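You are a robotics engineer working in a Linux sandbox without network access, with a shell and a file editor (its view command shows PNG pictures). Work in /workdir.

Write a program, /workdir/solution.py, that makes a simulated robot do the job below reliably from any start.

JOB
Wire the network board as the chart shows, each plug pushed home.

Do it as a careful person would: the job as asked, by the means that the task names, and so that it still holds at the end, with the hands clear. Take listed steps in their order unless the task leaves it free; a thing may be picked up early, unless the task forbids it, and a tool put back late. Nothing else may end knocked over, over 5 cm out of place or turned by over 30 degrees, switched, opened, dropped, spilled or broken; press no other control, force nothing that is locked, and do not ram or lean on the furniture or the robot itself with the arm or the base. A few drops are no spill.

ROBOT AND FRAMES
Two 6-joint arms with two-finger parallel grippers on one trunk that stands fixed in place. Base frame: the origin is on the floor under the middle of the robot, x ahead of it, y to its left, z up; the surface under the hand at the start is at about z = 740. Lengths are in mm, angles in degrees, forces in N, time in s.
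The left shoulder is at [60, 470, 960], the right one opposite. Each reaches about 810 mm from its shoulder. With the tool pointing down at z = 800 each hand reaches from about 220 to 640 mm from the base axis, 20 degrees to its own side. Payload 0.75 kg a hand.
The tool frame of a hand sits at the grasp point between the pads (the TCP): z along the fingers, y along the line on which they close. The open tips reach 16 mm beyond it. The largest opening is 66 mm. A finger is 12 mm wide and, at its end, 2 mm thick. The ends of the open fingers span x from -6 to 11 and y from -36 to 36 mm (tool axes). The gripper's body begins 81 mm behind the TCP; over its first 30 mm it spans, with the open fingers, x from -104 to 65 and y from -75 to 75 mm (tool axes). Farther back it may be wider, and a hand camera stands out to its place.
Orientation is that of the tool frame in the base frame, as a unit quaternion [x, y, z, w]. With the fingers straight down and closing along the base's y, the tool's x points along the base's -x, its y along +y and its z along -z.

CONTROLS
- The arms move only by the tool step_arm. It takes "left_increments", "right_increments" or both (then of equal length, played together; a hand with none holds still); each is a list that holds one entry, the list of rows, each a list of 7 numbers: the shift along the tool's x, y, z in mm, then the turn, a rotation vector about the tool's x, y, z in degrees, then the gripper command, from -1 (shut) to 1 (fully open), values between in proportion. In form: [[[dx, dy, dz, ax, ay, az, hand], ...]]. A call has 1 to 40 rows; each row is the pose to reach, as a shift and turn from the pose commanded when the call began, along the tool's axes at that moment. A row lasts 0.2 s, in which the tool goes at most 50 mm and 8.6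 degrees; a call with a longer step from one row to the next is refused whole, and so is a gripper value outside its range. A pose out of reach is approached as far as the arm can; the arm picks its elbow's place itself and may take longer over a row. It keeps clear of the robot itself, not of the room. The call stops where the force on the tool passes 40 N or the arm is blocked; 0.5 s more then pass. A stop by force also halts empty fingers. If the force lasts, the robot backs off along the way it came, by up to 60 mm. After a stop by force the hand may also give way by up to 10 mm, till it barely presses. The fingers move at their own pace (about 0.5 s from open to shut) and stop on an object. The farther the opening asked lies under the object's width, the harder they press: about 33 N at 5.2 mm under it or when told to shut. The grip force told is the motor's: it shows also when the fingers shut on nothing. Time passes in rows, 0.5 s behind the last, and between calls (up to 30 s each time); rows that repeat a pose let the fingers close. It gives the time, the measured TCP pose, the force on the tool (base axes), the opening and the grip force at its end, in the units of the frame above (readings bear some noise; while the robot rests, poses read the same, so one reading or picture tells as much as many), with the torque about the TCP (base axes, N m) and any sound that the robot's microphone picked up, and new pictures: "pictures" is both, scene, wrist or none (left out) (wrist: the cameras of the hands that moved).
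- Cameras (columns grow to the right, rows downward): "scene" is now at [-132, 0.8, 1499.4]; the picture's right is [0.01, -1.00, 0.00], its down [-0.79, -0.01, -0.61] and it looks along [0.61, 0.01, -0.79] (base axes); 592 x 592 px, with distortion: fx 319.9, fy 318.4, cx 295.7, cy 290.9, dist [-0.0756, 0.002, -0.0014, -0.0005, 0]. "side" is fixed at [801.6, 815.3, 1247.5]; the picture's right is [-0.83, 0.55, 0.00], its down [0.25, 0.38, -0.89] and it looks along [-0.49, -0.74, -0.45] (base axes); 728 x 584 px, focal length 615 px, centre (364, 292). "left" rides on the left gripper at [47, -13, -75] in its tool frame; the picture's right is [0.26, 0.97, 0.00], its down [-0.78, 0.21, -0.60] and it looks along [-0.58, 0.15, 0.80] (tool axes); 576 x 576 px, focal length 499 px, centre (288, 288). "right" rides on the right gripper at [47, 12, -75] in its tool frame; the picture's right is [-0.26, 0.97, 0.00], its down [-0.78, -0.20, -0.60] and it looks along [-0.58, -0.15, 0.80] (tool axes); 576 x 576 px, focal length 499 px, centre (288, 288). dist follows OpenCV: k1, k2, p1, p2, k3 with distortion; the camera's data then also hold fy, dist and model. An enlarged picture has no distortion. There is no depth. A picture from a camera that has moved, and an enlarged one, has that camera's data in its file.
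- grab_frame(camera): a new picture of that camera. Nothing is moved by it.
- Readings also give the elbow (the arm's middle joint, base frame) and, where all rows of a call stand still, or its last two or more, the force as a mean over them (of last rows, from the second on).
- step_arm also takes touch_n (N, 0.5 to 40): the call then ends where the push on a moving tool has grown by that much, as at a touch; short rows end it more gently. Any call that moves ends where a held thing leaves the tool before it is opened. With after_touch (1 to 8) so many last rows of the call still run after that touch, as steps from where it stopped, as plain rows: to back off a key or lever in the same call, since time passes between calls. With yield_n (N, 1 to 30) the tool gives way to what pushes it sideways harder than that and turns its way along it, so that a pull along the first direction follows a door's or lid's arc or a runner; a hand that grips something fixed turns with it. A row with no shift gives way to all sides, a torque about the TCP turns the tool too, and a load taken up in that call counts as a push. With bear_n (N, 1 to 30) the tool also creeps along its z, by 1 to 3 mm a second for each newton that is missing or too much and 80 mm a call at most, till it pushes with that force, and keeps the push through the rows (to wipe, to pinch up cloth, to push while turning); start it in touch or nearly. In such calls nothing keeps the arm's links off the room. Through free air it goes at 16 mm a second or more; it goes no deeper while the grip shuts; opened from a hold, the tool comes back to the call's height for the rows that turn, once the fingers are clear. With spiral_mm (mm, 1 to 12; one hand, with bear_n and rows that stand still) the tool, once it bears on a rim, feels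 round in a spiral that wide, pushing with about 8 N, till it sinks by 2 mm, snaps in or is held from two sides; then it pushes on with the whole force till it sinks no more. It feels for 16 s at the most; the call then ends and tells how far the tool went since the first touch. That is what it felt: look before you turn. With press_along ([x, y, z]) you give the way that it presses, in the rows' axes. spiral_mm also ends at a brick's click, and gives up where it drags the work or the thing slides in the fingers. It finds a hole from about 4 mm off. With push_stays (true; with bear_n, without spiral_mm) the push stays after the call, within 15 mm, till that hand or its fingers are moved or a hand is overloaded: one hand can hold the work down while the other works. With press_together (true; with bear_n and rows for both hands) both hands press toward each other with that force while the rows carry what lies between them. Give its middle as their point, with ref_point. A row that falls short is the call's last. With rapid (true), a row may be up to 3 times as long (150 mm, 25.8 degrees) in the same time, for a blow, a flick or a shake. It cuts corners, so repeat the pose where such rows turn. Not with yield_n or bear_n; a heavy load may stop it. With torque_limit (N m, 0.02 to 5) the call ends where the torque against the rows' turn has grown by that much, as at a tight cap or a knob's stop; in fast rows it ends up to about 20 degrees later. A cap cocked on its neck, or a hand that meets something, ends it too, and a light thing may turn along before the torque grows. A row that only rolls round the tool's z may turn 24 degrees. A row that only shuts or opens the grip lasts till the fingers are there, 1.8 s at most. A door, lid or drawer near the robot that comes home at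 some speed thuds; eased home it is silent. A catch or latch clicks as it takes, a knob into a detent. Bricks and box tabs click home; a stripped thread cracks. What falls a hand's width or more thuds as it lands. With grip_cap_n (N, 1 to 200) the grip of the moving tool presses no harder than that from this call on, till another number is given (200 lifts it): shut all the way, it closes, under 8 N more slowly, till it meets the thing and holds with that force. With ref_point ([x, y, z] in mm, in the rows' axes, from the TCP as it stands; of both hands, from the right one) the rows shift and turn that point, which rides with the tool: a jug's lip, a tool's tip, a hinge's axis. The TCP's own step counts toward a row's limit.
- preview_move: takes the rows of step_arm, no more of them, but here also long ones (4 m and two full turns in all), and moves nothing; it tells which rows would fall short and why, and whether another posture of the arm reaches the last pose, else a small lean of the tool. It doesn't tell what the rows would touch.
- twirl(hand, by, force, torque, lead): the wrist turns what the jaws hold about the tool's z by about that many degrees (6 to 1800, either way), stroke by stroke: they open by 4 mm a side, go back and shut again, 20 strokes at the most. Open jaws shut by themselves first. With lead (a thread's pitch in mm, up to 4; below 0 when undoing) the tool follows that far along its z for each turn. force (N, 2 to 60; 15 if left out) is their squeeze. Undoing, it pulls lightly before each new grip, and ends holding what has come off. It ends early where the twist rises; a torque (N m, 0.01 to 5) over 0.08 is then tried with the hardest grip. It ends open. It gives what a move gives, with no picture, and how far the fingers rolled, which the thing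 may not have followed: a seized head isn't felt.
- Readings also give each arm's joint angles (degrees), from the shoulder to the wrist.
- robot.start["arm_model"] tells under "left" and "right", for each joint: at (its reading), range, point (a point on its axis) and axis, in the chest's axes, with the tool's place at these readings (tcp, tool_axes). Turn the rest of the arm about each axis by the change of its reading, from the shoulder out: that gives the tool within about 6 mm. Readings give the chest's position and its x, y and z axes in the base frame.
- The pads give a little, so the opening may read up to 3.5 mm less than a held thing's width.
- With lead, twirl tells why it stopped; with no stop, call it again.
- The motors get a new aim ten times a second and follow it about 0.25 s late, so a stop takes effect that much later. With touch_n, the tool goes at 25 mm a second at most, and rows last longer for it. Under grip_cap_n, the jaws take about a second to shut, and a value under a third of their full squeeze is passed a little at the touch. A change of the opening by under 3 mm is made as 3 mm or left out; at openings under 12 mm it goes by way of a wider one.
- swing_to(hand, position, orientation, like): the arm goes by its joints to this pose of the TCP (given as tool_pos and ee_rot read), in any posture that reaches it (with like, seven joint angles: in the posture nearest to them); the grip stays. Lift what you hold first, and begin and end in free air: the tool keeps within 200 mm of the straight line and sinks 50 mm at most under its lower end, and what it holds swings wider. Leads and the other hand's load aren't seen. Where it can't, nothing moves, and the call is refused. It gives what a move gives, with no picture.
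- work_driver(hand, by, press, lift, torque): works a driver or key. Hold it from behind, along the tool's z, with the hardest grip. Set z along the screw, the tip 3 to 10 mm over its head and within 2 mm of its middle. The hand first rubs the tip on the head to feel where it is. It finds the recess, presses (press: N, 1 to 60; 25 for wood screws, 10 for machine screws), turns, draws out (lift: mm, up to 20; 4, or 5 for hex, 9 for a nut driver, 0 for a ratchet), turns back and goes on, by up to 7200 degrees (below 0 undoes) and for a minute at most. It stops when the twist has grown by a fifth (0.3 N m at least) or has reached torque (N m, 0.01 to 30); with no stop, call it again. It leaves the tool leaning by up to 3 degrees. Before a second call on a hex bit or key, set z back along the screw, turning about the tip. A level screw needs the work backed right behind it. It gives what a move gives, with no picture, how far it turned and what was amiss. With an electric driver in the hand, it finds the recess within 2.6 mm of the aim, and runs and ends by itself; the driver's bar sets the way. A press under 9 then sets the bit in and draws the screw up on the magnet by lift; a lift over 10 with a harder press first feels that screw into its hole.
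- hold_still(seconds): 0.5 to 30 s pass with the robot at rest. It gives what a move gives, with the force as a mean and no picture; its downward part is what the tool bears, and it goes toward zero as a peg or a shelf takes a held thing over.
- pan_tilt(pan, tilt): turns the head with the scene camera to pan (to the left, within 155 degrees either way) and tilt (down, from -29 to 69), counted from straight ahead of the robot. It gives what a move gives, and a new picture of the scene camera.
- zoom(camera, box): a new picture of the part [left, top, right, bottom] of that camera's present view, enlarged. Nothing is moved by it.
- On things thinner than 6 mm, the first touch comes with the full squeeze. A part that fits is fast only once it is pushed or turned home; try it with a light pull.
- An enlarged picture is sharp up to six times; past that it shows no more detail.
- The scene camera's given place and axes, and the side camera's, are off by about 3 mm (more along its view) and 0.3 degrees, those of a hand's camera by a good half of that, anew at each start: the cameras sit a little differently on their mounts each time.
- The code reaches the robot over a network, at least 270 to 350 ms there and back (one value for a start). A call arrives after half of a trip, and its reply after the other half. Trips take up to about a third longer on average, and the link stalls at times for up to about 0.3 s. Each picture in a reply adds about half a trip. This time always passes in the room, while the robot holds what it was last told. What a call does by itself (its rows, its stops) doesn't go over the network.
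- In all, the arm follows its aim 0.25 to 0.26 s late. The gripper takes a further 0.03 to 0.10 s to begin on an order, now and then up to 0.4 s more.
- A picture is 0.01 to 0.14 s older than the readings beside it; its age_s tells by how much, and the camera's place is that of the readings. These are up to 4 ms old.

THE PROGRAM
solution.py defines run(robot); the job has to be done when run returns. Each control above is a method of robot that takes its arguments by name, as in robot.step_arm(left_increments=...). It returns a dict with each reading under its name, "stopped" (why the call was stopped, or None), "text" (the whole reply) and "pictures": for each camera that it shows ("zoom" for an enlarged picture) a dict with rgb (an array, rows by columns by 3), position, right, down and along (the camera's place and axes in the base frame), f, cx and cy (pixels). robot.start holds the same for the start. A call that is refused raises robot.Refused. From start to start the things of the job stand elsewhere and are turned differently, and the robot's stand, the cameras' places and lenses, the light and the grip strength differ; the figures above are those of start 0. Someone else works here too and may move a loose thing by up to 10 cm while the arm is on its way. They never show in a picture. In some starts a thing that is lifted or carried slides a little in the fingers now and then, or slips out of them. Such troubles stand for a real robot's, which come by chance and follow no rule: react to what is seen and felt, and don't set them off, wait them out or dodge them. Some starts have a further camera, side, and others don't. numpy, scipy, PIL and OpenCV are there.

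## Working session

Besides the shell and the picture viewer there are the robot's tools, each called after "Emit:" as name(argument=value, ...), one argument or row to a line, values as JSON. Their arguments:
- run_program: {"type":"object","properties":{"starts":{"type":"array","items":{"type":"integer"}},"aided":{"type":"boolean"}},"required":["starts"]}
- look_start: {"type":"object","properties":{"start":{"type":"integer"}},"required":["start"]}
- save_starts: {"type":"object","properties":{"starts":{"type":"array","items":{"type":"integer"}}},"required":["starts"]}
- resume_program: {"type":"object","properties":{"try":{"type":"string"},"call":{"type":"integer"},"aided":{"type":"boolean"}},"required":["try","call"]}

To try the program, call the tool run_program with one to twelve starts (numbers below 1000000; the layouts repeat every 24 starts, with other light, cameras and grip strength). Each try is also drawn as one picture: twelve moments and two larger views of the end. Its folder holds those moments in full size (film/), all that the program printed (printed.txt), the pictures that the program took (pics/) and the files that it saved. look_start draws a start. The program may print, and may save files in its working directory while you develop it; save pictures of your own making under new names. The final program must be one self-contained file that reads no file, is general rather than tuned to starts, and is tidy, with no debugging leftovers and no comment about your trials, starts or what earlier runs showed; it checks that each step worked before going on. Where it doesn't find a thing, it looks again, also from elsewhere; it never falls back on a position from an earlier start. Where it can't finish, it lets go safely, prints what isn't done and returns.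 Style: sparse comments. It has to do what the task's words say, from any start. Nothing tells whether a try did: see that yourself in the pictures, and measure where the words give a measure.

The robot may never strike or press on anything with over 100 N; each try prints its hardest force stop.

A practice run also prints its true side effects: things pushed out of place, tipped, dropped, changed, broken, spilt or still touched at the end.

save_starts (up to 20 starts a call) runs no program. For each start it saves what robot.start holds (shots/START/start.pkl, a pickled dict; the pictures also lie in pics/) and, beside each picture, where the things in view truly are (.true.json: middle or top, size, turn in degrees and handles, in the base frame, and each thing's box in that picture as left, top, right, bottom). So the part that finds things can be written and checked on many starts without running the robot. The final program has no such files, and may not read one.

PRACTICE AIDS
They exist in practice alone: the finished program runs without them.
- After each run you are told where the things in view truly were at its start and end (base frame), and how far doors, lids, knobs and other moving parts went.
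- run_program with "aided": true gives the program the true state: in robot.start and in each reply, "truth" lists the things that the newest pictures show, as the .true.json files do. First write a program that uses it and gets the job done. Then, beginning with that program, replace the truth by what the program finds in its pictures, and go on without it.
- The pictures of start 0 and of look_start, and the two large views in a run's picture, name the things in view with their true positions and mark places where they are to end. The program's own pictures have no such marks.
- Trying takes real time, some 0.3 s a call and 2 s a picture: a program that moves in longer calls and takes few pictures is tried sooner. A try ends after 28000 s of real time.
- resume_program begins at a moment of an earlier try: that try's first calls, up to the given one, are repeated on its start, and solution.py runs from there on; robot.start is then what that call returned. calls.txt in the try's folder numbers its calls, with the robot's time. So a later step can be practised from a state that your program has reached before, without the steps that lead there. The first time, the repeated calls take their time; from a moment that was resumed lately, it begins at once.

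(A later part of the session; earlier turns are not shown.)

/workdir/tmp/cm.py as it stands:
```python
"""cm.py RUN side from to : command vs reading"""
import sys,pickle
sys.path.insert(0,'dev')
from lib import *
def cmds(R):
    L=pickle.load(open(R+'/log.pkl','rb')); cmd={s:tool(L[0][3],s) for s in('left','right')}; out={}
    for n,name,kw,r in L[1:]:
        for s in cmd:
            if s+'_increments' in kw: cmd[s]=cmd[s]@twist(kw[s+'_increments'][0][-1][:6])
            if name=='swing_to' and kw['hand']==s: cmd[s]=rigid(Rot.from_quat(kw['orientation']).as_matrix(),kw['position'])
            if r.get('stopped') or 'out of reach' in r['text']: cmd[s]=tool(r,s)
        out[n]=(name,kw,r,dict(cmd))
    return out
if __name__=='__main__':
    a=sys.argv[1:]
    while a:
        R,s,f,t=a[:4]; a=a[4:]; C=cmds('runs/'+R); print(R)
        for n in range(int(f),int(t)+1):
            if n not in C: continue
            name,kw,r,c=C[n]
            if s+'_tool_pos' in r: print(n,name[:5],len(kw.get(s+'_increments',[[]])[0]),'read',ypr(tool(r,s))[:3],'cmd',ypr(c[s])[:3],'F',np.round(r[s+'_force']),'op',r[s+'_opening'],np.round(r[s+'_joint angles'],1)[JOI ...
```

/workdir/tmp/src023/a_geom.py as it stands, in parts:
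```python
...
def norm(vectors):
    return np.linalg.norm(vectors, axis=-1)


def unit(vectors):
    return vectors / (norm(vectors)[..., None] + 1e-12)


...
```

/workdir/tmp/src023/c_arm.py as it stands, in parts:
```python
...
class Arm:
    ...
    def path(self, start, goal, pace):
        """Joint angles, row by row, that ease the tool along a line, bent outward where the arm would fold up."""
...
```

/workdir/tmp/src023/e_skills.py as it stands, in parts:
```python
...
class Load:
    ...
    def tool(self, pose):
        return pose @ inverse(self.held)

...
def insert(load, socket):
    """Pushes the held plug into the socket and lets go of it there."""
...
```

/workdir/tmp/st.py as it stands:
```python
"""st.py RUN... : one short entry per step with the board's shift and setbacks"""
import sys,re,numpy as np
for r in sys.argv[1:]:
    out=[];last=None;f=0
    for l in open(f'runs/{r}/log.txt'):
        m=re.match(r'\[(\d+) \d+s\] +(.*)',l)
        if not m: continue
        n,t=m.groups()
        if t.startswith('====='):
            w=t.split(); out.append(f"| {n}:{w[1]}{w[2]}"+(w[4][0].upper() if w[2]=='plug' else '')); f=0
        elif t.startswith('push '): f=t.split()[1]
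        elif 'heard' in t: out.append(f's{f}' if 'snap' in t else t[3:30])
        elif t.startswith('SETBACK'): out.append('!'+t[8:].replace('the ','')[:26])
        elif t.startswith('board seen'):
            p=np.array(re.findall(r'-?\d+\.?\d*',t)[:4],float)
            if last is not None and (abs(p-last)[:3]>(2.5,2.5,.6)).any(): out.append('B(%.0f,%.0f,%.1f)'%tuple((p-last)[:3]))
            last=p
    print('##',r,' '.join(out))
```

Emit:
run_program(
  starts=[50,51,52,54,56,57,58,59,62,63,65,69],
  aided=true,
)

```text
start 50: the program ran to its end; ended at 1877 s after 702 calls; force stops 0; side effects: none; picture: runs/023_start50/film.png
truly, at the start (base frame, mm): network board middle [578.0, 64.0, 815.0], turned -91.0 degrees; blue network lead middle [437.0, 257.0, 751.0]; network plug middle [413.0, 386.0, 747.0], turned 33.0 degrees; network plug middle [453.0, 389.0, 747.0], turned 28.0 degrees; yellow network lead middle [361.0, 227.0, 746.0]; network plug middle [334.0, 357.0, 747.0], turned 33.0 degrees; network plug middle [374.0, 360.0, 747.0], turned 22.0 degrees; green network lead middle [326.0, 174.0, 751.0]; network plug middle [253.0, 286.0, 748.0], turned 107.0 degrees; network plug middle [290.0, 301.0, 747.0], turned 37.0 degrees; black power lead middle [334.0, -280.0, 743.0]; power plug middle [323.0, -150.0, 745.0], turned -1.0 degrees; power plug middle [363.0, -151.0, 745.0], turned -1.0 degrees; black power lead middle [230.0, -295.0, 742.0]; power plug middle [233.0, -164.0, 745.0], turned -8.0 degrees; power plug middle [273.0, -170.0, 745.0], turned -8.0 degrees
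truly, at the end (base frame, mm): network board middle [578.0, 64.0, 815.0], turned -91.0 degrees; blue network lead middle [389.0, 253.0, 753.0]; network plug middle [503.0, 315.0, 774.0], turned -89.0 degrees; network plug middle [503.0, 243.0, 774.0], turned 89.0 degrees; yellow network lead middle [429.0, 29.0, 766.0]; network plug middle [495.0, -106.0, 774.0], turned -92.0 degrees; network plug middle [501.0, 160.0, 774.0], turned -89.0 degrees; green network lead middle [445.0, -44.0, 768.0]; network plug middle [500.0, 119.0, 774.0], turned -90.0 degrees; network plug middle [492.0, -222.0, 774.0], turned 86.0 degrees; black power lead middle [408.0, 184.0, 769.0]; power plug middle [504.0, 359.0, 774.0], turned -89.0 degrees; power plug middle [496.0, 48.0, 774.0], turned 108.0 degrees; black power lead middle [366.0, -95.0, 759.0]; power plug middle [495.0, -36.0, 774.0], turned -91.0 degrees; power plug middle [493.0, -150.0, 774.0], turned -91.0 degrees
12 of 12 plugs are home

start 51: the program ran to its end; ended at 2393 s after 896 calls; force stops 0; side effects: none; picture: runs/023_start51/film.png
truly, at the start (base frame, mm): network board middle [576.0, 62.0, 815.0], turned -87.0 degrees; blue network lead middle [429.0, 270.0, 751.0]; network plug middle [417.0, 402.0, 747.0], turned 28.0 degrees; network plug middle [457.0, 401.0, 747.0], turned 23.0 degrees; yellow network lead middle [311.0, 151.0, 746.0]; network plug middle [326.0, 283.0, 747.0], turned -42.0 degrees; network plug middle [364.0, 274.0, 747.0], turned 4.0 degrees; green network lead middle [261.0, 199.0, 749.0]; network plug middle [243.0, 330.0, 748.0], turned 31.0 degrees; network plug middle [283.0, 331.0, 747.0], turned 24.0 degrees; black power lead middle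 [345.0, -278.0, 744.0]; power plug middle [324.0, -148.0, 745.0], turned 1.0 degrees; power plug middle [364.0, -148.0, 745.0], turned 1.0 degrees; black power lead middle [318.0, -334.0, 743.0]; power plug middle [249.0, -223.0, 745.0], turned 25.0 degrees; power plug middle [286.0, -206.0, 745.0], turned 25.0 degrees
truly, at the end (base frame, mm): network board middle [576.0, 63.0, 815.0], turned -87.0 degrees; blue network lead middle [363.0, 249.0, 763.0]; network plug middle [483.0, 307.0, 774.0], turned 95.0 degrees; network plug middle [488.0, 236.0, 774.0], turned 92.0 degrees; yellow network lead middle [453.0, -7.0, 767.0]; network plug middle [506.0, -113.0, 774.0], turned 93.0 degrees; network plug middle [492.0, 153.0, 774.0], turned 95.0 degrees; green network lead middle [433.0, -69.0, 763.0]; network plug middle [494.0, 111.0, 774.0], turned -85.0 degrees; network plug middle [511.0, -231.0, 774.0], turned 95.0 degrees; black power lead middle [386.0, 188.0, 765.0]; power plug middle [481.0, 351.0, 774.0], turned -84.0 degrees; power plug middle [496.0, 41.0, 774.0], turned 98.0 degrees; black power lead middle [425.0, -159.0, 758.0]; power plug middle [506.0, -157.0, 774.0], turned -89.0 degrees; power plug middle [500.0, -43.0, 774.0], turned -89.0 degrees
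trying again: the fingers do not hold the plug's body
trying again: the socket is not seen
12 of 12 plugs are home

start 52: the program ran to its end; ended at 2319 s after 889 calls; force stops 0; side effects: none; picture: runs/023_start52/film.png
truly, at the start (base frame, mm): network board middle [584.0, -21.0, 815.0], turned -92.0 degrees; blue network lead middle [412.0, 175.0, 745.0]; network plug middle [392.0, 306.0, 747.0], turned -13.0 degrees; network plug middle [432.0, 307.0, 747.0], turned 22.0 degrees; yellow network lead middle [364.0, 258.0, 753.0]; network plug middle [333.0, 386.0, 747.0], turned 38.0 degrees; network plug middle [372.0, 391.0, 747.0], turned 17.0 degrees; green network lead middle [289.0, 228.0, 751.0]; network plug middle [246.0, 353.0, 748.0], turned 41.0 degrees; network plug middle [285.0, 361.0, 747.0], turned 33.0 degrees; black power lead middle [347.0, -276.0, 743.0]; power plug middle [324.0, -148.0, 745.0], turned 4.0 degrees; power plug middle [364.0, -145.0, 745.0], turned 4.0 degrees; black power lead middle [264.0, -236.0, 743.0]; power plug middle [245.0, -107.0, 745.0], turned 2.0 degrees; power plug middle [285.0, -105.0, 745.0], turned 2.0 degrees
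truly, at the end (base frame, mm): network board middle [511.0, -124.0, 815.0], turned -83.0 degrees; blue network lead middle [282.0, 74.0, 756.0]; network plug middle [403.0, 115.0, 774.0], turned -84.0 degrees; network plug middle [411.0, 42.0, 774.0], turned 97.0 degrees; yellow network lead middle [390.0, -193.0, 761.0]; network plug middle [421.0, -40.0, 774.0], turned 98.0 degrees; network plug middle [453.0, -305.0, 774.0], turned 99.0 degrees; green network lead middle [357.0, -269.0, 761.0]; network plug middle [425.0, -82.0, 774.0], turned -81.0 degrees; network plug middle [467.0, -420.0, 774.0], turned 95.0 degrees; black power lead middle [343.0, -268.0, 767.0]; power plug middle [443.0, -235.0, 774.0], turned -82.0 degrees; power plug middle [456.0, -348.0, 775.0], turned -86.0 degrees; black power lead middle [311.0, -8.0, 760.0]; power plug middle [396.0, 157.0, 774.0], turned -81.0 degrees; power plug middle [433.0, -151.0, 774.0], turned -81.0 degrees
trying again: the plug does not lie as it was seen
trying again: the plug is not seen in the fingers
12 of 12 plugs are home

start 54: the program ran to its end; ended at 2047 s after 776 calls; force stops 0; side effects: none; picture: runs/023_start54/film.png
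truly, at the start (base frame, mm): network board middle [560.0, -21.0, 815.0], turned -89.0 degrees; blue network lead middle [455.0, 275.0, 744.0]; network plug middle [418.0, 402.0, 747.0], turned 43.0 degrees; network plug middle [457.0, 409.0, 747.0], turned 46.0 degrees; yellow network lead middle [311.0, 142.0, 752.0]; network plug middle [328.0, 272.0, 748.0], turned -11.0 degrees; network plug middle [367.0, 264.0, 747.0], turned 9.0 degrees; green network lead middle [328.0, 266.0, 745.0]; network plug middle [265.0, 384.0, 747.0], turned 11.0 degrees; network plug middle [303.0, 398.0, 747.0], turned 45.0 degrees; black power lead middle [337.0, -278.0, 743.0]; power plug middle [323.0, -148.0, 745.0], turned 0.0 degrees; power plug middle [363.0, -148.0, 745.0], turned 0.0 degrees; black power lead middle [242.0, -284.0, 743.0]; power plug middle [250.0, -154.0, 745.0], turned -10.0 degrees; power plug middle [289.0, -161.0, 745.0], turned -10.0 degrees
truly, at the end (base frame, mm): network board middle [559.0, -22.0, 815.0], turned -89.0 degrees; blue network lead middle [443.0, 192.0, 763.0]; network plug middle [475.0, 153.0, 774.0], turned 92.0 degrees; network plug middle [473.0, 226.0, 774.0], turned -89.0 degrees; yellow network lead middle [405.0, -69.0, 757.0]; network plug middle [477.0, 71.0, 774.0], turned 92.0 degrees; network plug middle [483.0, -196.0, 774.0], turned 91.0 degrees; green network lead middle [426.0, -142.0, 766.0]; network plug middle [478.0, 29.0, 774.0], turned -87.0 degrees; network plug middle [486.0, -312.0, 774.0], turned 90.0 degrees; black power lead middle [398.0, 109.0, 761.0]; power plug middle [478.0, -42.0, 774.0], turned -90.0 degrees; power plug middle [470.0, 269.0, 774.0], turned -86.0 degrees; black power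 lead middle [353.0, -189.0, 755.0]; power plug middle [479.0, -126.0, 773.0], turned -87.0 degrees; power plug middle [483.0, -240.0, 774.0], turned -88.0 degrees
trying again: the plug does not lie as it was seen
trying again: the socket is not seen
12 of 12 plugs are home

start 56: the program ran to its end; ended at 1973 s after 698 calls; force stops 0; side effects: none; picture: runs/023_start56/film.png
truly, at the start (base frame, mm): network board middle [575.0, 40.0, 815.0], turned -94.0 degrees; blue network lead middle [470.0, 261.0, 744.0]; network plug middle [407.0, 378.0, 747.0], turned 57.0 degrees; network plug middle [445.0, 392.0, 747.0], turned 57.0 degrees; yellow network lead middle [344.0, 126.0, 750.0]; network plug middle [334.0, 258.0, 748.0], turned 25.0 degrees; network plug middle [374.0, 255.0, 747.0], turned 21.0 degrees; green network lead middle [270.0, 252.0, 751.0]; network plug middle [247.0, 382.0, 748.0], turned 33.0 degrees; network plug middle [287.0, 384.0, 747.0], turned 26.0 degrees; black power lead middle [330.0, -268.0, 743.0]; power plug middle [322.0, -137.0, 745.0], turned -3.0 degrees; power plug middle [362.0, -139.0, 745.0], turned -3.0 degrees; black power lead middle [246.0, -261.0, 743.0]; power plug middle [242.0, -131.0, 745.0], turned -4.0 degrees; power plug middle [282.0, -134.0, 745.0], turned -4.0 degrees
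truly, at the end (base frame, mm): network board middle [575.0, 40.0, 815.0], turned -94.0 degrees; blue network lead middle [470.0, 261.0, 744.0]; network plug middle [407.0, 378.0, 747.0], turned 57.0 degrees; network plug middle [445.0, 392.0, 747.0], turned 57.0 degrees; yellow network lead middle [384.0, 1.0, 755.0]; network plug middle [503.0, 140.0, 774.0], turned -92.0 degrees; network plug middle [384.0, -110.0, 748.0], turned -43.0 degrees; green network lead middle [424.0, -88.0, 762.0]; network plug middle [474.0, -242.0, 774.0], turned -96.0 degrees; network plug middle [499.0, 98.0, 774.0], turned -92.0 degrees; black power lead middle [384.0, 67.0, 759.0]; power plug middle [505.0, 181.0, 774.0], turned -87.0 degrees; power plug middle [490.0, -14.0, 774.0], turned -91.0 degrees; black power lead middle [246.0, -262.0, 743.0]; power plug middle [242.0, -131.0, 745.0], turned -4.0 degrees; power plug middle [280.0, -135.0, 745.0], turned -4.0 degrees
trying again: the fingers do not hold the plug's body
trying again: the plug is not seen in the fingers
trying again: the plug does not lie as it was seen
trying again: the fingers missed the cable
trying again: the plug does not lie as it was seen
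trying again: the plug does not lie as it was seen
trying again: the plug does not lie as it was seen
trying again: the fingers missed the cable
trying again: a pose was out of reach
trying again: the fingers missed the cable
not done: the yellow lead from router LAN 1 to drive LAN
not done: the blue lead from modem LAN to router WAN
not done: the black lead from modem 9 V to battery 9 V
not done: the black lead from battery 5 V to drive 5 V
5 of 12 plugs are home

start 57: the program ran to its end; ended at 2503 s after 840 calls; force stops 3, the hardest at 42 N; side effects: nb board was pushed out of place; picture: runs/023_start57/film.png
truly, at the start (base frame, mm): network board middle [578.0, 52.0, 815.0], turned -86.0 degrees; blue network lead middle [412.0, 252.0, 751.0]; network plug middle [403.0, 384.0, 747.0], turned 26.0 degrees; network plug middle [443.0, 382.0, 747.0], turned 22.0 degrees; yellow network lead middle [355.0, 244.0, 745.0]; network plug middle [331.0, 375.0, 747.0], turned -26.0 degrees; network plug middle [371.0, 377.0, 747.0], turned 23.0 degrees; green network lead middle [294.0, 272.0, 749.0]; network plug middle [245.0, 395.0, 748.0], turned 44.0 degrees; network plug middle [284.0, 405.0, 747.0], turned 36.0 degrees; black power lead middle [338.0, -278.0, 744.0]; power plug middle [324.0, -148.0, 745.0], turned 0.0 degrees; power plug middle [364.0, -148.0, 745.0], turned 0.0 degrees; black power lead middle [268.0, -256.0, 743.0]; power plug middle [237.0, -129.0, 745.0], turned 8.0 degrees; power plug middle [277.0, -124.0, 745.0], turned 8.0 degrees
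truly, at the end (base frame, mm): network board middle [443.0, 187.0, 815.0], turned -88.0 degrees; blue network lead middle [309.0, 278.0, 744.0]; network plug middle [323.0, 399.0, 749.0], turned 177.0 degrees; network plug middle [351.0, 408.0, 750.0], turned 160.0 degrees; yellow network lead middle [280.0, 157.0, 765.0]; network plug middle [358.0, 280.0, 774.0], turned 93.0 degrees; network plug middle [315.0, 31.0, 754.0], turned -60.0 degrees; green network lead middle [309.0, 70.0, 763.0]; network plug middle [362.0, 238.0, 774.0], turned -86.0 degrees; network plug middle [371.0, -103.0, 774.0], turned 90.0 degrees; black power lead middle [337.0, -278.0, 744.0]; power plug middle [323.0, -148.0, 746.0], turned 0.0 degrees; power plug middle [363.0, -148.0, 746.0], turned -1.0 degrees; black power lead middle [268.0, -256.0, 743.0]; power plug middle [237.0, -129.0, 745.0], turned 8.0 degrees; power plug middle [277.0, -124.0, 746.0], turned 8.0 degrees
trying again: stopped in row 2 (left hand): the force on the tool passed its limit at 40 N (the readings are from after the stop); the commanded pose is now the measured one
trying again: the plug does not lie as it was seen
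trying again: the cable offers no free place to grip
trying again: the plug does not lie as it was seen
trying again: the fingers missed the cable
trying again: the fingers missed the cable
trying again: stopped in row 7 (left hand): the force on the tool passed its limit at 40 N (the readings are from after the stop); the commanded pose is now the measured one
trying again: the fingers missed the cable
trying again: the fingers do not hold the plug's body
trying again: stopped in row 5 (left hand): the force on the tool passed its limit at 42 N (the readings are from after the stop); the commanded pose is now the measured one
not done: the yellow lead from router LAN 1 to drive LAN
not done: the blue lead from modem LAN to router WAN
not done: the black lead from modem 9 V to battery 9 V
not done: the black lead from battery 5 V to drive 5 V
4 of 12 plugs are home

start 58: the program ran to its end; ended at 2531 s after 945 calls; force stops 0; side effects: none; picture: runs/023_start58/film.png
truly, at the start (base frame, mm): network board middle [573.0, 53.0, 815.0], turned -95.0 degrees; blue network lead middle [448.0, 267.0, 751.0]; network plug middle [400.0, 389.0, 747.0], turned 44.0 degrees; network plug middle [438.0, 400.0, 747.0], turned 39.0 degrees; yellow network lead middle [349.0, 192.0, 750.0]; network plug middle [330.0, 324.0, 747.0], turned 28.0 degrees; network plug middle [370.0, 323.0, 747.0], turned 21.0 degrees; green network lead middle [247.0, 271.0, 751.0]; network plug middle [267.0, 402.0, 748.0], turned 14.0 degrees; network plug middle [305.0, 391.0, 747.0], turned 7.0 degrees; black power lead middle [333.0, -303.0, 744.0]; power plug middle [324.0, -173.0, 745.0], turned 0.0 degrees; power plug middle [363.0, -174.0, 745.0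], turned -1.0 degrees; black power lead middle [337.0, -288.0, 743.0]; power plug middle [249.0, -192.0, 745.0], turned 37.0 degrees; power plug middle [281.0, -168.0, 745.0], turned 36.0 degrees
truly, at the end (base frame, mm): network board middle [573.0, 53.0, 815.0], turned -95.0 degrees; blue network lead middle [469.0, 244.0, 779.0]; network plug middle [513.0, 309.0, 774.0], turned 85.0 degrees; network plug middle [508.0, 236.0, 774.0], turned 87.0 degrees; yellow network lead middle [447.0, -6.0, 774.0]; network plug middle [501.0, 154.0, 774.0], turned -92.0 degrees; network plug middle [480.0, -112.0, 774.0], turned -93.0 degrees; green network lead middle [400.0, -49.0, 760.0]; network plug middle [498.0, 112.0, 774.0], turned -92.0 degrees; network plug middle [471.0, -229.0, 774.0], turned 86.0 degrees; black power lead middle [396.0, 81.0, 773.0]; power plug middle [300.0, 53.0, 748.0], turned -20.0 degrees; power plug middle [491.0, 42.0, 774.0], turned 84.0 degrees; black power lead middle [434.0, 155.0, 765.0]; power plug middle [514.0, 351.0, 774.0], turned -91.0 degrees; power plug middle [484.0, -41.0, 774.0], turned -98.0 degrees
trying again: the other hand missed the plug's nose
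trying again: the plug does not lie as it was seen
trying again: the fingers missed the cable
trying again: the plug does not lie as it was seen
trying again: the fingers do not hold the plug's body
trying again: the fingers missed the cable
trying again: the fingers missed the cable
trying again: the fingers missed the cable
trying again: the fingers missed the cable
trying again: the lead has caught on something
not done: the black lead from battery 5 V to drive 5 V
11 of 12 plugs are home

start 59: the program ran to its end; ended at 4250 s after 1432 calls; force stops 0; side effects: none; picture: runs/023_start59/film.png
truly, at the start (base frame, mm): network board middle [575.0, -58.0, 815.0], turned -89.0 degrees; blue network lead middle [418.0, 209.0, 744.0]; network plug middle [452.0, 337.0, 747.0], turned -47.0 degrees; network plug middle [489.0, 322.0, 747.0], turned -3.0 degrees; yellow network lead middle [376.0, 212.0, 750.0]; network plug middle [349.0, 342.0, 747.0], turned 36.0 degrees; network plug middle [389.0, 345.0, 747.0], turned 10.0 degrees; green network lead middle [257.0, 209.0, 751.0]; network plug middle [246.0, 341.0, 747.0], turned 27.0 degrees; network plug middle [286.0, 339.0, 747.0], turned 20.0 degrees; black power lead middle [339.0, -327.0, 743.0]; power plug middle [324.0, -196.0, 745.0], turned 0.0 degrees; power plug middle [364.0, -196.0, 745.0], turned 0.0 degrees; black power lead middle [334.0, -344.0, 744.0]; power plug middle [251.0, -244.0, 745.0], turned 33.0 degrees; power plug middle [285.0, -222.0, 745.0], turned 33.0 degrees
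truly, at the end (base frame, mm): network board middle [558.0, -88.0, 815.0], turned -84.0 degrees; blue network lead middle [336.0, 143.0, 762.0]; network plug middle [461.0, 80.0, 774.0], turned 95.0 degrees; network plug middle [454.0, 153.0, 774.0], turned 97.0 degrees; yellow network lead middle [369.0, -146.0, 758.0]; network plug middle [469.0, -2.0, 774.0], turned -83.0 degrees; network plug middle [495.0, -266.0, 774.0], turned -87.0 degrees; green network lead middle [408.0, -224.0, 768.0]; network plug middle [508.0, -383.0, 774.0], turned -86.0 degrees; network plug middle [473.0, -44.0, 774.0], turned -82.0 degrees; black power lead middle [302.0, 52.0, 758.0]; power plug middle [331.0, -117.0, 747.0], turned 28.0 degrees; power plug middle [447.0, 194.0, 774.0], turned 98.0 degrees; black power lead middle [299.0, -123.0, 753.0]; power plug middle [184.0, -118.0, 669.0], turned 110.0 degrees; power plug middle [479.0, -115.0, 774.0], turned -83.0 degrees
trying again: the plug is not where it was seen
trying again: the lead has caught on something
trying again: the lead has caught on something
trying again: the lead has caught on something
not done: the black lead from battery 5 V to drive 5 V
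10 of 12 plugs are home

start 62: the program ran to its end; ended at 2086 s after 780 calls; force stops 0; side effects: none; picture: runs/023_start62/film.png
truly, at the start (base frame, mm): network board middle [599.0, 21.0, 815.0], turned -90.0 degrees; blue network lead middle [450.0, 276.0, 751.0]; network plug middle [408.0, 401.0, 747.0], turned 41.0 degrees; network plug middle [447.0, 409.0, 747.0], turned 35.0 degrees; yellow network lead middle [348.0, 240.0, 750.0]; network plug middle [333.0, 372.0, 747.0], turned 26.0 degrees; network plug middle [373.0, 371.0, 747.0], turned 20.0 degrees; green network lead middle [322.0, 141.0, 752.0]; network plug middle [261.0, 257.0, 747.0], turned 52.0 degrees; network plug middle [298.0, 273.0, 747.0], turned 44.0 degrees; black power lead middle [393.0, -158.0, 743.0]; power plug middle [429.0, -31.0, 745.0], turned -24.0 degrees; power plug middle [466.0, -48.0, 745.0], turned -24.0 degrees; black power lead middle [319.0, -258.0, 745.0]; power plug middle [274.0, -136.0, 745.0], turned 14.0 degrees; power plug middle [313.0, -126.0, 745.0], turned 14.0 degrees
truly, at the end (base frame, mm): network board middle [599.0, 21.0, 815.0], turned -90.0 degrees; blue network lead middle [400.0, 233.0, 757.0]; network plug middle [521.0, 271.0, 774.0], turned -88.0 degrees; network plug middle [521.0, 199.0, 774.0], turned 90.0 degrees; yellow network lead middle [421.0, 12.0, 759.0]; network plug middle [519.0, 117.0, 774.0], turned -93.0 degrees; network plug middle [518.0, -150.0, 774.0], turned 88.0 degrees; green network lead middle [426.0, -97.0, 755.0]; network plug middle [520.0, 74.0, 774.0], turned -88.0 degrees; network plug middle [518.0, -267.0, 774.0], turned -91.0 degrees; black power lead middle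 [444.0, 82.0, 764.0]; power plug middle [517.0, -38.0, 774.0], turned 64.0 degrees; power plug middle [518.0, 157.0, 774.0], turned -88.0 degrees; black power lead middle [388.0, -138.0, 758.0]; power plug middle [517.0, -80.0, 775.0], turned -94.0 degrees; power plug middle [517.0, -194.0, 774.0], turned -89.0 degrees
trying again: the socket is not seen
12 of 12 plugs are home

start 63: the program ran to its end; ended at 2089 s after 788 calls; force stops 0; side effects: none; picture: runs/023_start63/film.png
truly, at the start (base frame, mm): network board middle [584.0, -40.0, 815.0], turned -92.0 degrees; blue network lead middle [388.0, 254.0, 745.0]; network plug middle [412.0, 384.0, 747.0], turned -44.0 degrees; network plug middle [450.0, 372.0, 747.0], turned 2.0 degrees; yellow network lead middle [342.0, 271.0, 746.0]; network plug middle [327.0, 403.0, 747.0], turned -25.0 degrees; network plug middle [367.0, 402.0, 747.0], turned 4.0 degrees; green network lead middle [297.0, 246.0, 750.0]; network plug middle [245.0, 368.0, 747.0], turned 44.0 degrees; network plug middle [283.0, 379.0, 747.0], turned 36.0 degrees; black power lead middle [335.0, -276.0, 743.0]; power plug middle [324.0, -146.0, 745.0], turned -2.0 degrees; power plug middle [364.0, -147.0, 745.0], turned -1.0 degrees; black power lead middle [243.0, -360.0, 743.0]; power plug middle [264.0, -231.0, 745.0], turned -15.0 degrees; power plug middle [302.0, -242.0, 745.0], turned -15.0 degrees
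truly, at the end (base frame, mm): network board middle [584.0, -40.0, 815.0], turned -92.0 degrees; blue network lead middle [438.0, 107.0, 779.0]; network plug middle [514.0, 213.0, 774.0], turned -91.0 degrees; network plug middle [512.0, 140.0, 774.0], turned 87.0 degrees; yellow network lead middle [429.0, -68.0, 766.0]; network plug middle [498.0, -208.0, 774.0], turned -93.0 degrees; network plug middle [508.0, 58.0, 774.0], turned -92.0 degrees; green network lead middle [438.0, -144.0, 766.0]; network plug middle [507.0, 17.0, 774.0], turned 86.0 degrees; network plug middle [493.0, -326.0, 774.0], turned 88.0 degrees; black power lead middle [413.0, 87.0, 762.0]; power plug middle [514.0, 256.0, 774.0], turned -89.0 degrees; power plug middle [502.0, -55.0, 774.0], turned -93.0 degrees; black power lead middle [369.0, -193.0, 756.0]; power plug middle [499.0, -138.0, 774.0], turned -93.0 degrees; power plug middle [494.0, -253.0, 774.0], turned -91.0 degrees
12 of 12 plugs are home

start 65: the program ran to its end; ended at 1938 s after 704 calls; force stops 0; side effects: none; picture: runs/023_start65/film.png
truly, at the start (base frame, mm): network board middle [584.0, -7.0, 815.0], turned -94.0 degrees; blue network lead middle [432.0, 281.0, 751.0]; network plug middle [447.0, 412.0, 747.0], turned 16.0 degrees; network plug middle [486.0, 403.0, 747.0], turned 11.0 degrees; yellow network lead middle [335.0, 272.0, 747.0]; network plug middle [340.0, 404.0, 748.0], turned 20.0 degrees; network plug middle [379.0, 397.0, 747.0], turned 8.0 degrees; green network lead middle [290.0, 270.0, 755.0]; network plug middle [258.0, 398.0, 747.0], turned 37.0 degrees; network plug middle [298.0, 403.0, 747.0], turned 15.0 degrees; black power lead middle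 [346.0, -278.0, 744.0]; power plug middle [324.0, -148.0, 745.0], turned 0.0 degrees; power plug middle [364.0, -148.0, 745.0], turned 1.0 degrees; black power lead middle [266.0, -237.0, 743.0]; power plug middle [253.0, -108.0, 745.0], turned 0.0 degrees; power plug middle [293.0, -107.0, 745.0], turned 0.0 degrees
truly, at the end (base frame, mm): network board middle [584.0, -7.0, 815.0], turned -94.0 degrees; blue network lead middle [394.0, 205.0, 764.0]; network plug middle [521.0, 247.0, 774.0], turned 89.0 degrees; network plug middle [516.0, 175.0, 774.0], turned 86.0 degrees; yellow network lead middle [452.0, -54.0, 761.0]; network plug middle [511.0, 93.0, 774.0], turned 88.0 degrees; network plug middle [494.0, -173.0, 774.0], turned -94.0 degrees; green network lead middle [451.0, -118.0, 767.0]; network plug middle [508.0, 51.0, 774.0], turned 89.0 degrees; network plug middle [487.0, -289.0, 774.0], turned 84.0 degrees; black power lead middle [366.0, -160.0, 757.0]; power plug middle [496.0, -103.0, 774.0], turned -100.0 degrees; power plug middle [490.0, -217.0, 774.0], turned -90.0 degrees; black power lead middle [407.0, 138.0, 770.0]; power plug middle [521.0, 291.0, 774.0], turned -93.0 degrees; black power lead middle [412.0, 37.0, 759.0]
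trying again: the fingers missed the cable
12 of 12 plugs are home

start 69: the program ran to its end; ended at 1780 s after 643 calls; force stops 2, the hardest at 57 N; side effects: none; picture: runs/023_start69/film.png
truly, at the start (base frame, mm): network board middle [551.0, -83.0, 815.0], turned -91.0 degrees; blue network lead middle [427.0, 202.0, 751.0]; network plug middle [397.0, 331.0, 747.0], turned 36.0 degrees; network plug middle [437.0, 335.0, 747.0], turned 30.0 degrees; yellow network lead middle [279.0, 154.0, 750.0]; network plug middle [279.0, 286.0, 748.0], turned 22.0 degrees; network plug middle [318.0, 282.0, 747.0], turned 16.0 degrees; green network lead middle [227.0, 133.0, 750.0]; network plug middle [189.0, 260.0, 748.0], turned 39.0 degrees; network plug middle [229.0, 267.0, 747.0], turned 33.0 degrees; black power lead middle [287.0, -328.0, 743.0]; power plug middle [274.0, -198.0, 745.0], turned 1.0 degrees; power plug middle [314.0, -198.0, 745.0], turned 0.0 degrees; black power lead middle [231.0, -256.0, 743.0]; power plug middle [185.0, -133.0, 745.0], turned 15.0 degrees; power plug middle [224.0, -123.0, 745.0], turned 15.0 degrees
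truly, at the end (base frame, mm): network board middle [505.0, -149.0, 815.0], turned -86.0 degrees; blue network lead middle [382.0, 191.0, 750.0]; network plug middle [402.0, 327.0, 748.0], turned 75.0 degrees; network plug middle [438.0, 307.0, 747.0], turned 10.0 degrees; yellow network lead middle [316.0, -198.0, 762.0]; network plug middle [419.0, -61.0, 774.0], turned -84.0 degrees; network plug middle [439.0, -327.0, 774.0], turned 94.0 degrees; green network lead middle [298.0, -143.0, 762.0]; network plug middle [310.0, -38.0, 755.0], turned 10.0 degrees; network plug middle [422.0, -103.0, 774.0], turned -86.0 degrees; black power lead middle [283.0, -327.0, 743.0]; power plug middle [235.0, -199.0, 746.0], turned 13.0 degrees; power plug middle [314.0, -198.0, 746.0], turned -1.0 degrees; black power lead middle [227.0, -257.0, 743.0]; power plug middle [185.0, -133.0, 745.0], turned 16.0 degrees; power plug middle [197.0, -131.0, 745.0], turned 23.0 degrees
trying again: the lead has caught on something
trying again: the cable offers no free place to grip
the push was cut short: a pose was out of reach
trying again: a pose was out of reach
trying again: the plug does not lie as it was seen
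trying again: the fingers missed the cable
trying again: stopped (right hand): the force on the tool passed its limit at 57 N (the readings are from after the stop); the commanded pose is now the measured one
trying again: stopped (right hand): the force on the tool passed its limit at 55 N (the readings are from after the stop); the commanded pose is now the measured one
trying again: there is no room for the hand at the plug
trying again: the plug is not seen in the fingers
trying again: the plug does not lie as it was seen
not done: the green lead from router LAN 2 to hub LAN
not done: the blue lead from modem LAN to router WAN
not done: the black lead from modem 9 V to battery 9 V
not done: the black lead from battery 5 V to drive 5 V
5 of 12 plugs are home
```

```bash
cd /workdir; python tmp/st.py 023_start{50,51,52,54,56,57,58,59,62,63,65,69} | sed 's/ s[0-9][0-9]*/*/g; s/plug/p/g; s/ | /|/g; s/!p does not lie as it wa/!lie/g; s/!fingers missed cable/!miss/g' | cut -c1-900
```

```text
## 023_start50|17:7pR*|58:3tow|83:3pL*|126:11tow|157:5pL*|198:11pR*|238:9pull|264:4pL*|309:4look|322:9pR*|389:2pL*|459:1pL*|497:6pR*|539:0tow|563:0pL*|608:10pR*|647:8look|660:8pR*
## 023_start51|17:7pR*|58:3tow|87:3pL*|134:11tow|163:5pL*|230:11pR*|294:9tow|321:4pL*|388:4look|401:9pR !fingers do not hold p's|448:9pR !socket is not seen|523:9pull|545:9pR*|586:2pL*|658:1pL*|695:6pR*|734:0tow|761:0pL*|804:10pR*|855:8pR*
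## 023_start52|17:7pR*|57:3tow|81:3pL*|123:11tow|151:5pL*|219:11pR*|287:4look|300:9tow|328:4pL*|394:9pR*|458:2pL*|525:1pL*|592:6pR*|632:0tow|657:0pL*|700:8pR*|739:10pull B(-72,-112,8.8)|770:10pR !lie|782:10pR !p is not seen in finger|819:10tow|842:10pR*
## 023_start54|17:7pR* B(-2,0,-0.7)|66:3tow|92:3pL*|131:11tow|160:5pL*|224:11pR*|267:4tow|294:4pL*|357:9pR*|400:2tow|422:2pL*|490:1pL !lie|499:1pL*|563:6pR !socket is not seen|609:6pR*|651:0pL*|696:10pR*|737:8pR* B(7,1,0.2)
## 023_start56|17:7pR*|57:3tow|84:3pL*|126:11tow|158:5pL*|223:5look|236:11tow|266:11pR*|332:9tow|361:4pL*|403:9pR !fingers do not hold p's|446:9pR !p is not seen in finger|505:9pull|533:9pR !lie|542:9drag !miss|554:9pull !lie|563:9tow !lie|572:9pR !lie|581:9drag !miss|593:9tow|621:9pull|644:9pR !a pose was out of reach|691:9drag !miss
## 023_start57|17:7pR*|70:3tow|93:3pL*|134:11tow|163:5pL*|204:5look|217:11pR*|280:4pull|305:4pL !stopped in row 2 (left han B(-136,135,-1.3)|390:9tow !lie|399:4look|412:4look|424:9drag !cable offers no free place|429:9tow|459:4look|472:4look|485:4pL !lie|494:4drag !miss|506:4tow|527:4look|540:4pull|564:4drag !miss|576:4pull|600:4pL !stopped in row 7 (left han B(-0,3,-1.5)|661:9pull|689:4drag !miss|701:4tow|724:4look|737:4pL !fingers do not hold p's|755:4pull|779:4tow|803:4pL !stopped in row 5 (left han
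## 023_start58|17:7pR*|70:3tow|100:3pL*|142:11tow|171:5pL*|236:11pR*|301:9tow|329:4pL*|369:9pR !other hand missed p's n|410:9pR !lie|421:9drag !miss|433:9pull !lie|442:9pR !fingers do not hold p's|485:9pull !miss|502:9drag !miss|514:9pull !miss|532:9tow|554:9drag !miss|566:9pR*|628:2pL*|698:1pL*|771:6pR*|813:0tow|840:0pL*|884:8pL*|921:10tow !lead has caught on somethi
## 023_start59|17:7pR*|58:3tow|92:3pL*|132:11tow|162:5pR*|224:5look|237:11pR*|286:9tow|315:4pL*|381:9pR*|447:2pL*|512:1pL*|579:6pR*|620:0look|633:0drag|656:0tow|686:0pL*|729:8look|742:8tow !p is not where it was s|750:10pR !lead has caught on somethi B(-1,-3,0.3)|779:10drag|798:8look|810:10pull !lead has caught on somethi B(-6,-24,1.9)|833:10drag !lead has caught on somethi B(-10,-9,2.4)|857:8look|870:8look|883:8look|896:8look|908:8look|921:8look|934:8look|947:8look|960:8look|973:8look|986:8look|999:8look|1011:8look|1024:8look|1037:8look|1050:8look|1062:8look|1075:8look|1088:8look|1101:8look|1113:8look|1126:8look|1139:8look|1152:8look|1164:8look|1177:8look|1190:8look|1203:8look|1215:8look|1228:8look|1241:8look|1254:8look|1266:8look|1279:8look|1292:8look|1305:8look|1317:8look|1330:8look|1343:8look|1356:8look|1368:8look|1381:8look|1394:8look|1407:8look|1419:8look|1432:8look
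## 023_start62|17:7pR !socket is not seen|57:7pR*|94:3tow|118:3pL*|157:9tow|189:4pL*|255:9pR*|318:11tow|347:5pL*|411:11pR*|476:2pL*|547:1pL*|587:6pR*|626:0tow|653:0pL*|698:10pR*|739:8pR*
## 023_start63|17:7pR*|56:3tow|81:3pL*|120:5look|133:11tow|165:5look|177:5pL*|244:11pR*|312:4look|325:9tow|352:4pL*|400:9pR*|464:2pL*|528:1pL*|592:6pR*|638:0tow|663:0pL*|705:10pR*|748:8pR*
## 023_start65|17:7pR*|57:3tow|88:3pL*|128:11tow|156:5look|169:5pL*|234:11pR*|278:4pull !miss|296:4pL*|362:9pR*|406:2pL*|478:1pL*|518:6pR*|559:0tow|583:0pL*|624:10pR*|664:8pR*
## 023_start69|17:7pR*|57:3pR*|99:9tow|128:4pL*|193:9pR*|258:5look|271:11tow|302:5pR*|367:11drag !lead has caught on somethi B(-34,-66,7.3)|394:11drag !cable offers no free place|399:11pR !a pose was out of reach|467:11pull !lie|480:5look|492:5look|505:11drag !miss|520:5look|533:11drag !stopped (right hand): forc|542:5look|555:11drag !stopped (right hand): forc|564:11pR !there is no room for hand |572:11pR !p is not seen in finger B(-9,-6,-0.5)|614:11pull|639:11tow !lie
```

```bash
cd /workdir && cat > tmp/lag.py <<'E'
"""lag.py RUN from to ...: compact call list with position, lag, opening"""
import sys
sys.path.insert(0,'tmp')
from cm import *
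a=sys.argv[1:]
while a:
    R,f,t=a[:3]; a=a[3:]; C=cmds('runs/'+R); out=[]
    for n in range(int(f),int(t)+1):
        if n not in C: continue
        name,kw,r,c=C[n]; ss=[s for s in c if s+'_increments' in kw or kw.get('hand')==s]
        if len(ss)==1:
            s=ss[0]; p=tool(r,s)[:3,3]; out.append('%d%s%s(%d,%d,%d)L%d,%d o%.0f'%(n,s[0],'S'*(name=='swing_to')+'P'*bool(r['pictures']),*p,norm((c[s][:3,3]-p)[:2]),c[s][2,3]-p[2],r[s+'_opening']))
    print(R,' '.join(out))
E
python tmp/lag.py 023_start52 745 765 023_start57 308 362 023_start69 368 388
python - <<'P'
import cv2,numpy as np
f=['52/sv0700','52/sv0739','52/sv0770','57/sv0280','57/sv0305','57/sv0390','69/sv0302','69/sv0367','69/sv0394']
I=[cv2.resize(cv2.imread('runs/023_start%s.jpg'%x)[:380,100:],None,fx=.56,fy=.56,interpolation=cv2.INTER_AREA) for x in f]
cv2.imwrite('tmp/m.png',np.vstack([np.hstack(I[i:i+3]) for i in (0,3,6)]))
P
```

```text
023_start52 745r(385,-172,762)L1,-4 o13 746r(385,-171,762)L1,-7 o13 747r(389,-171,763)L5,-8 o4 748r(386,-169,792)L0,3 o3 749r(383,-169,832)L4,8 o3 750r(367,-201,838)L11,-2 o3 751r(350,-243,839)L12,-2 o3 752r(333,-285,842)L13,-4 o4 753r(320,-319,840)L11,-2 o4 754r(310,-334,816)L9,-6 o3 756r(335,-334,788)L4,-3 o3 757r(316,-340,775)L6,-3 o3 758r(314,-341,764)L11,-7 o3 759r(315,-342,762)L16,-8 o3 760r(312,-348,758)L10,-5 o28 761r(312,-342,821)L2,2 o28 762r(310,-337,869)L3,3 o28 763r(376,-342,898)L3,3 o28 764rS(377,-348,909)L6,10 o28 765r(314,-422,993)L4,6 o28
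023_start57 308lP(344,191,779)L1,0 o28 309l(342,192,766)L6,-9 o28 310l(341,193,764)L5,-8 o28 311l(341,194,764)L2,-6 o28 312l(342,194,764)L1,-6 o18 313lP(342,193,815)L5,3 o18 314l(341,194,843)L4,3 o18 315l(342,160,856)L1,1 o18 316l(343,127,867)L2,2 o18 317l(343,95,879)L2,2 o18 318l(345,62,891)L3,2 o18 319lP(345,60,892)L3,-4 o18 320r(367,-206,955)L4,-4 o36 321rS(353,-158,939)L2,3 o36 322rP(319,-6,869)L3,7 o36 323rP(329,21,877)L4,8 o28 324r(328,20,877)L3,6 o28 325r(330,34,878)L4,10 o28 326r(331,34,877)L4,10 o7 327l(344,59,892)L2,-3 o36 328r(330,33,875)L3,8 o7 329lP(345,60,903)L4,5 o36 330lP(346,56,893)L2,-8 o36 331l(343,57,886)L3,-7 o36 332l(345,57,886)L3,3 o36 333l(345,58,885)L4,4 o14 334r(330,34,875)L3,9 o28 335r(305,-34,860)L3,15 o28 336r(353,-177,914)L6,14 o28 337rS(364,-237,933)L5,13 o28 338r(315,-431,996)L2,7 o28 339l(365,81,870)L2,2 o14 340l(388,104,856)L2,-11 o14 341l(409,126,839)L2,-10 o14 342lP(422,140,826)L1,-8 o14 343r(556,-21,814)L4,1 o0 344r(558,-19,814)L0,0 o0 345lP(451,141,797)L3,-2 o14 346lP(470,143,778)L3,-2 o14 347lP(474,143,778)L4,-2 o14 348l(477,143,778)L4,-2 o14 349l(480,143,778)L3,-2 o14 350l(483,143,777)L4,-1 o14 351l(483,143,778)L6,0 o14 352r(557,-20,814)L25,-61 o0 360r(557,-19,814)L0,0 o0 361l(477,148,776)L18,2 o14 362r(555,-21,836)L5,16 o0
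023_start69 368r(245,-119,776)L5,-7 o28 369r(243,-118,757)L0,0 o28 370r(243,-118,757)L0,0 o3 371r(241,-117,785)L1,4 o3 372r(239,-118,827)L4,6 o3 373r(252,-149,828)L3,3 o3 374r(270,-184,830)L4,1 o3 375r(294,-220,838)L12,-4 o3 376r(307,-260,838)L13,-3 o3 377r(319,-294,837)L15,-1 o2 378r(328,-318,839)L16,-1 o2 379r(302,-271,833)L3,-1 o2 380r(283,-225,833)L1,-1 o2 381r(263,-183,834)L3,-1 o2 382r(249,-145,833)L2,0 o2 383r(242,-118,804)L3,-3 o2 384r(241,-120,774)L0,-3 o2 385r(244,-117,762)L1,-1 o2 386r(244,-116,762)L1,-2 o28 387r(242,-117,820)L3,6 o28 388r(240,-117,861)L3,7 o28
```

View /workdir/tmp/m.png

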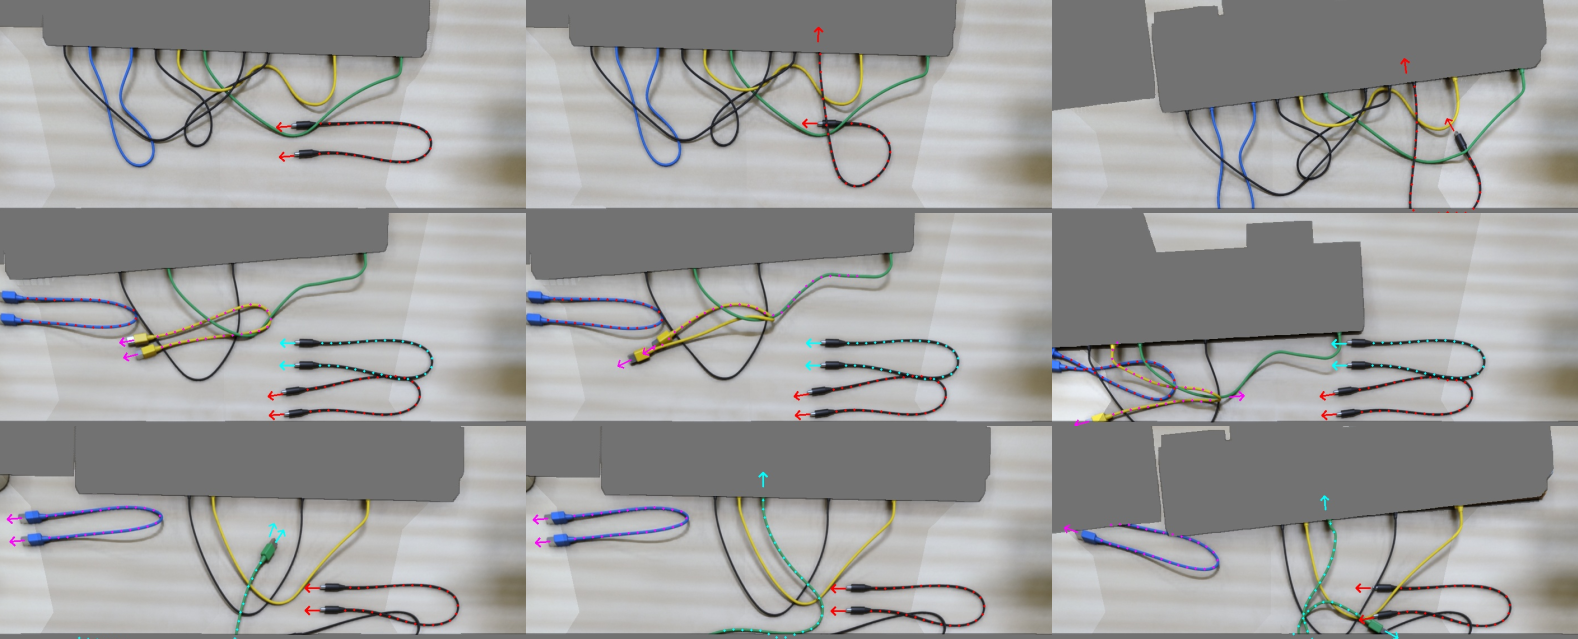

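```bash
cd /workdir; python tmp/lag.py 023_start57 363 384; cat > tmp/r4.py <<'E'
import sys,re,glob
sys.path.insert(0,'tmp')
from cm import *
for R in sorted(glob.glob('runs/%s_*'%sys.argv[1])):
    C=cmds(R);rows=[];names=[]
    for n,(name,kw,r,c) in C.items():
        ss=[s for s in c if s+'_increments' in kw]
        if len(ss)!=1 or r.get('stopped'): continue
        s=ss[0]; inc=np.array(kw[s+'_increments'][0])
        if inc[-1,6]>-1 or r[s+'_opening']<1.5 or norm(inc[-1,:3])<25 or r['pictures']: continue
        p=tool(r,s)[:3,3]; rad=unit((p-(60,470*(1 if s=='left' else -1),0))*(1,1,0)); F=np.array(r[s+'_force'])
        rows.append([F@rad,np.cross(rad,F)[2],F[2],norm((c[s][:3,3]-p)[:2])]); names.append(f'{n}{s[0]}')
    rows=np.array(rows); print(R[-2:],len(rows),np.percentile(abs(rows),95,axis=0).round(),' '.join('%s:%d,%d,%d,L%d'%(n,*r.round()) for n,r in zip(names,rows) if abs(r[0])>11 or abs(r[1])>3.5 or r[3]>8.5)[:330])
E
python tmp/r4.py 023
```

```text
023_start57 363l(438,151,781)L10,28 o14 364l(425,154,777)L15,44 o14 365lP(422,154,777)L0,0 o14 366r(556,-19,838)L0,0 o28 367r(554,-21,854)L5,16 o28 368r(315,-430,1000)L1,0 o28 369l(417,156,778)L17,3 o14 370l(409,161,805)L11,30 o14 371l(388,193,800)L4,15 o14 372l(371,226,807)L4,15 o14 373l(354,257,819)L4,10 o14 374l(339,286,828)L4,8 o14 375l(328,291,806)L9,4 o15 377l(352,276,788)L6,0 o16 378l(352,269,784)L17,-13 o14 379l(349,270,778)L38,-32 o14 380l(330,278,758)L19,-11 o27 381l(334,278,819)L2,3 o28 382l(336,279,865)L3,4 o28 383l(389,264,891)L1,4 o28 384lS(419,313,908)L5,12 o28
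50 96 [9. 2. 3. 6.] 332r:12,-1,-2,L0
51 122 [8. 2. 4. 7.] 331l:11,0,-1,L2 597l:-1,1,-3,L10 599l:-1,1,-2,L9
52 144 [8. 2. 4. 9.] 645r:-11,1,0,L6 750r:15,3,-5,L12 751r:16,4,-4,L13 752r:16,5,-5,L14 753r:13,5,-4,L12 754r:4,1,0,L9 805r:-4,-1,2,L9 828r:-5,-2,1,L9 829r:-6,-2,2,L9 830r:-7,-1,1,L9
54 95 [10.  2.  4.  7.] 80r:-12,-1,1,L3 406l:7,-4,-10,L11 617r:-1,0,-2,L9
56 108 [9. 2. 4. 8.] 69r:-6,0,1,L9 650r:-1,0,-4,L10
57 127 [10.  2. 14. 10.] 361l:19,4,-6,L18 363l:15,1,-21,L10 370l:5,0,-21,L11 371l:13,-3,-17,L5 372l:13,-4,-19,L5 373l:12,-3,-18,L4 374l:13,-4,-17,L4 375l:-7,-2,-3,L10 377l:-8,4,5,L6 379l:10,0,26,L38 442l:-5,0,1,L10 443l:-5,0,1,L9 444l:-6,0,2,L10 445l:-6,0,1,L9 446l:-6,0,1,L9 447l:-7,0,2,L9 551l:0,1,-4,L10 552l:-4,-1,1,L9 765l:2,0,-4,L9 766l:2,0,-4,L9 79
58 144 [10.  2.  4.  8.] 32r:-6,-1,2,L9 933l:-12,3,2,L16 934l:-13,3,1,L24
59 129 [8. 2. 4. 8.] 77r:-6,-1,1,L10 78r:-8,-1,0,L10 79r:-7,1,2,L10 80r:-8,0,1,L10 81r:-4,1,3,L9 763r:6,4,-2,L9 764r:12,8,-3,L23
62 105 [9. 2. 4. 7.] 
63 108 [9. 2. 3. 7.] 69r:-12,-1,0,L5
65 89 [10.  2.  3.  8.] 67r:2,1,-4,L9 69r:-5,1,4,L9 70r:-4,0,4,L9 76r:-10,0,1,L9 77r:-9,-1,3,L9 371r:12,-1,-3,L2
69 86 [11.  2.  5. 11.] 290l:-11,1,0,L4 375r:16,1,-4,L12 376r:14,2,-5,L14 377r:13,5,-4,L16 378r:11,7,-5,L16 584r:11,5,-12,L13 626r:-1,-1,-2,L9 627r:-3,0,-1,L9
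```

```bash
cd /workdir; tmp/rg 023_start57 347 360 'push|creep|\] board' 100; python - <<'P'
import cv2,numpy as np
f=['58/sv0017','58/sv0142','58/sv0771','58/sv0813','58/sv0840','58/sv0884','59/sv0017','59/sv0132','59/sv0579','59/sv0620','59/sv0656','59/sv0686']
I=[cv2.resize(cv2.imread('runs/023_start%s.jpg'%x)[:390,100:],None,fx=.56,fy=.56,interpolation=cv2.INTER_AREA) for x in f]
cv2.imwrite('tmp/m.png',np.vstack([np.hstack(I[i:i+3]) for i in (0,3,6,9)]))
P
```

```text
[347] board 0.76 0.87 15 [-17.9 0.1 -0.2 -0.1 0 -0.1] [-17.8 0.2 -0.1 -0.1 0 -0.2]
[348] creep [-14.88 -0.32 -0.22] [-4.7 4.5 1.4]
[349] creep [-11.67 0.27 -0.11] [-4.3 4.5 2.4]
[350] creep [-8.75 0.04 -1.19] [-4.8 3.9 1.1]
[351] creep [-8.27 0.08 -0.82] [-8.9 6.5 3.7]
[353] push 4 [-6.4 0.2 -1.2 0.1 0 -0.1] [-4 1 -0.] [0 0 0.] [-0.4 -0.5 -0.2] [4 1.
[354] push 8 [-4 0.6 -1.1 -0.4 -0.1 -0.1] [-4 -2 -3.] [0 0 -0.] [-0.4 -0.5 -0.2] [6 
[355] push 12 [-0.7 0.6 -1.4 -0.5 -0.1 -0.3] [-8 -1 -6.] [0 0 -1.] [-0.6 -0.5 -0.1] [3.0
[356] push 14 [1.1 0.3 -2.6 -0.4 0 -0.4] [-9 -4 -3.] [0 0 -3.] [-0.8 -0.6 -0.1] [2 -
[357] push 16 [3.3 0.2 -3.3 -0.4 0.1 -0.2] [-13 0 -3.] [0 -1 -3.] [-0.8 -0.5 -0.2] [6.
[358] push 18 [4.9 0.3 -3.6 -0.5 0.1 -0.5] [-13 -3 -4.] [0 -1 -4.] [-0.7 -0.5 -0.2] [6
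```

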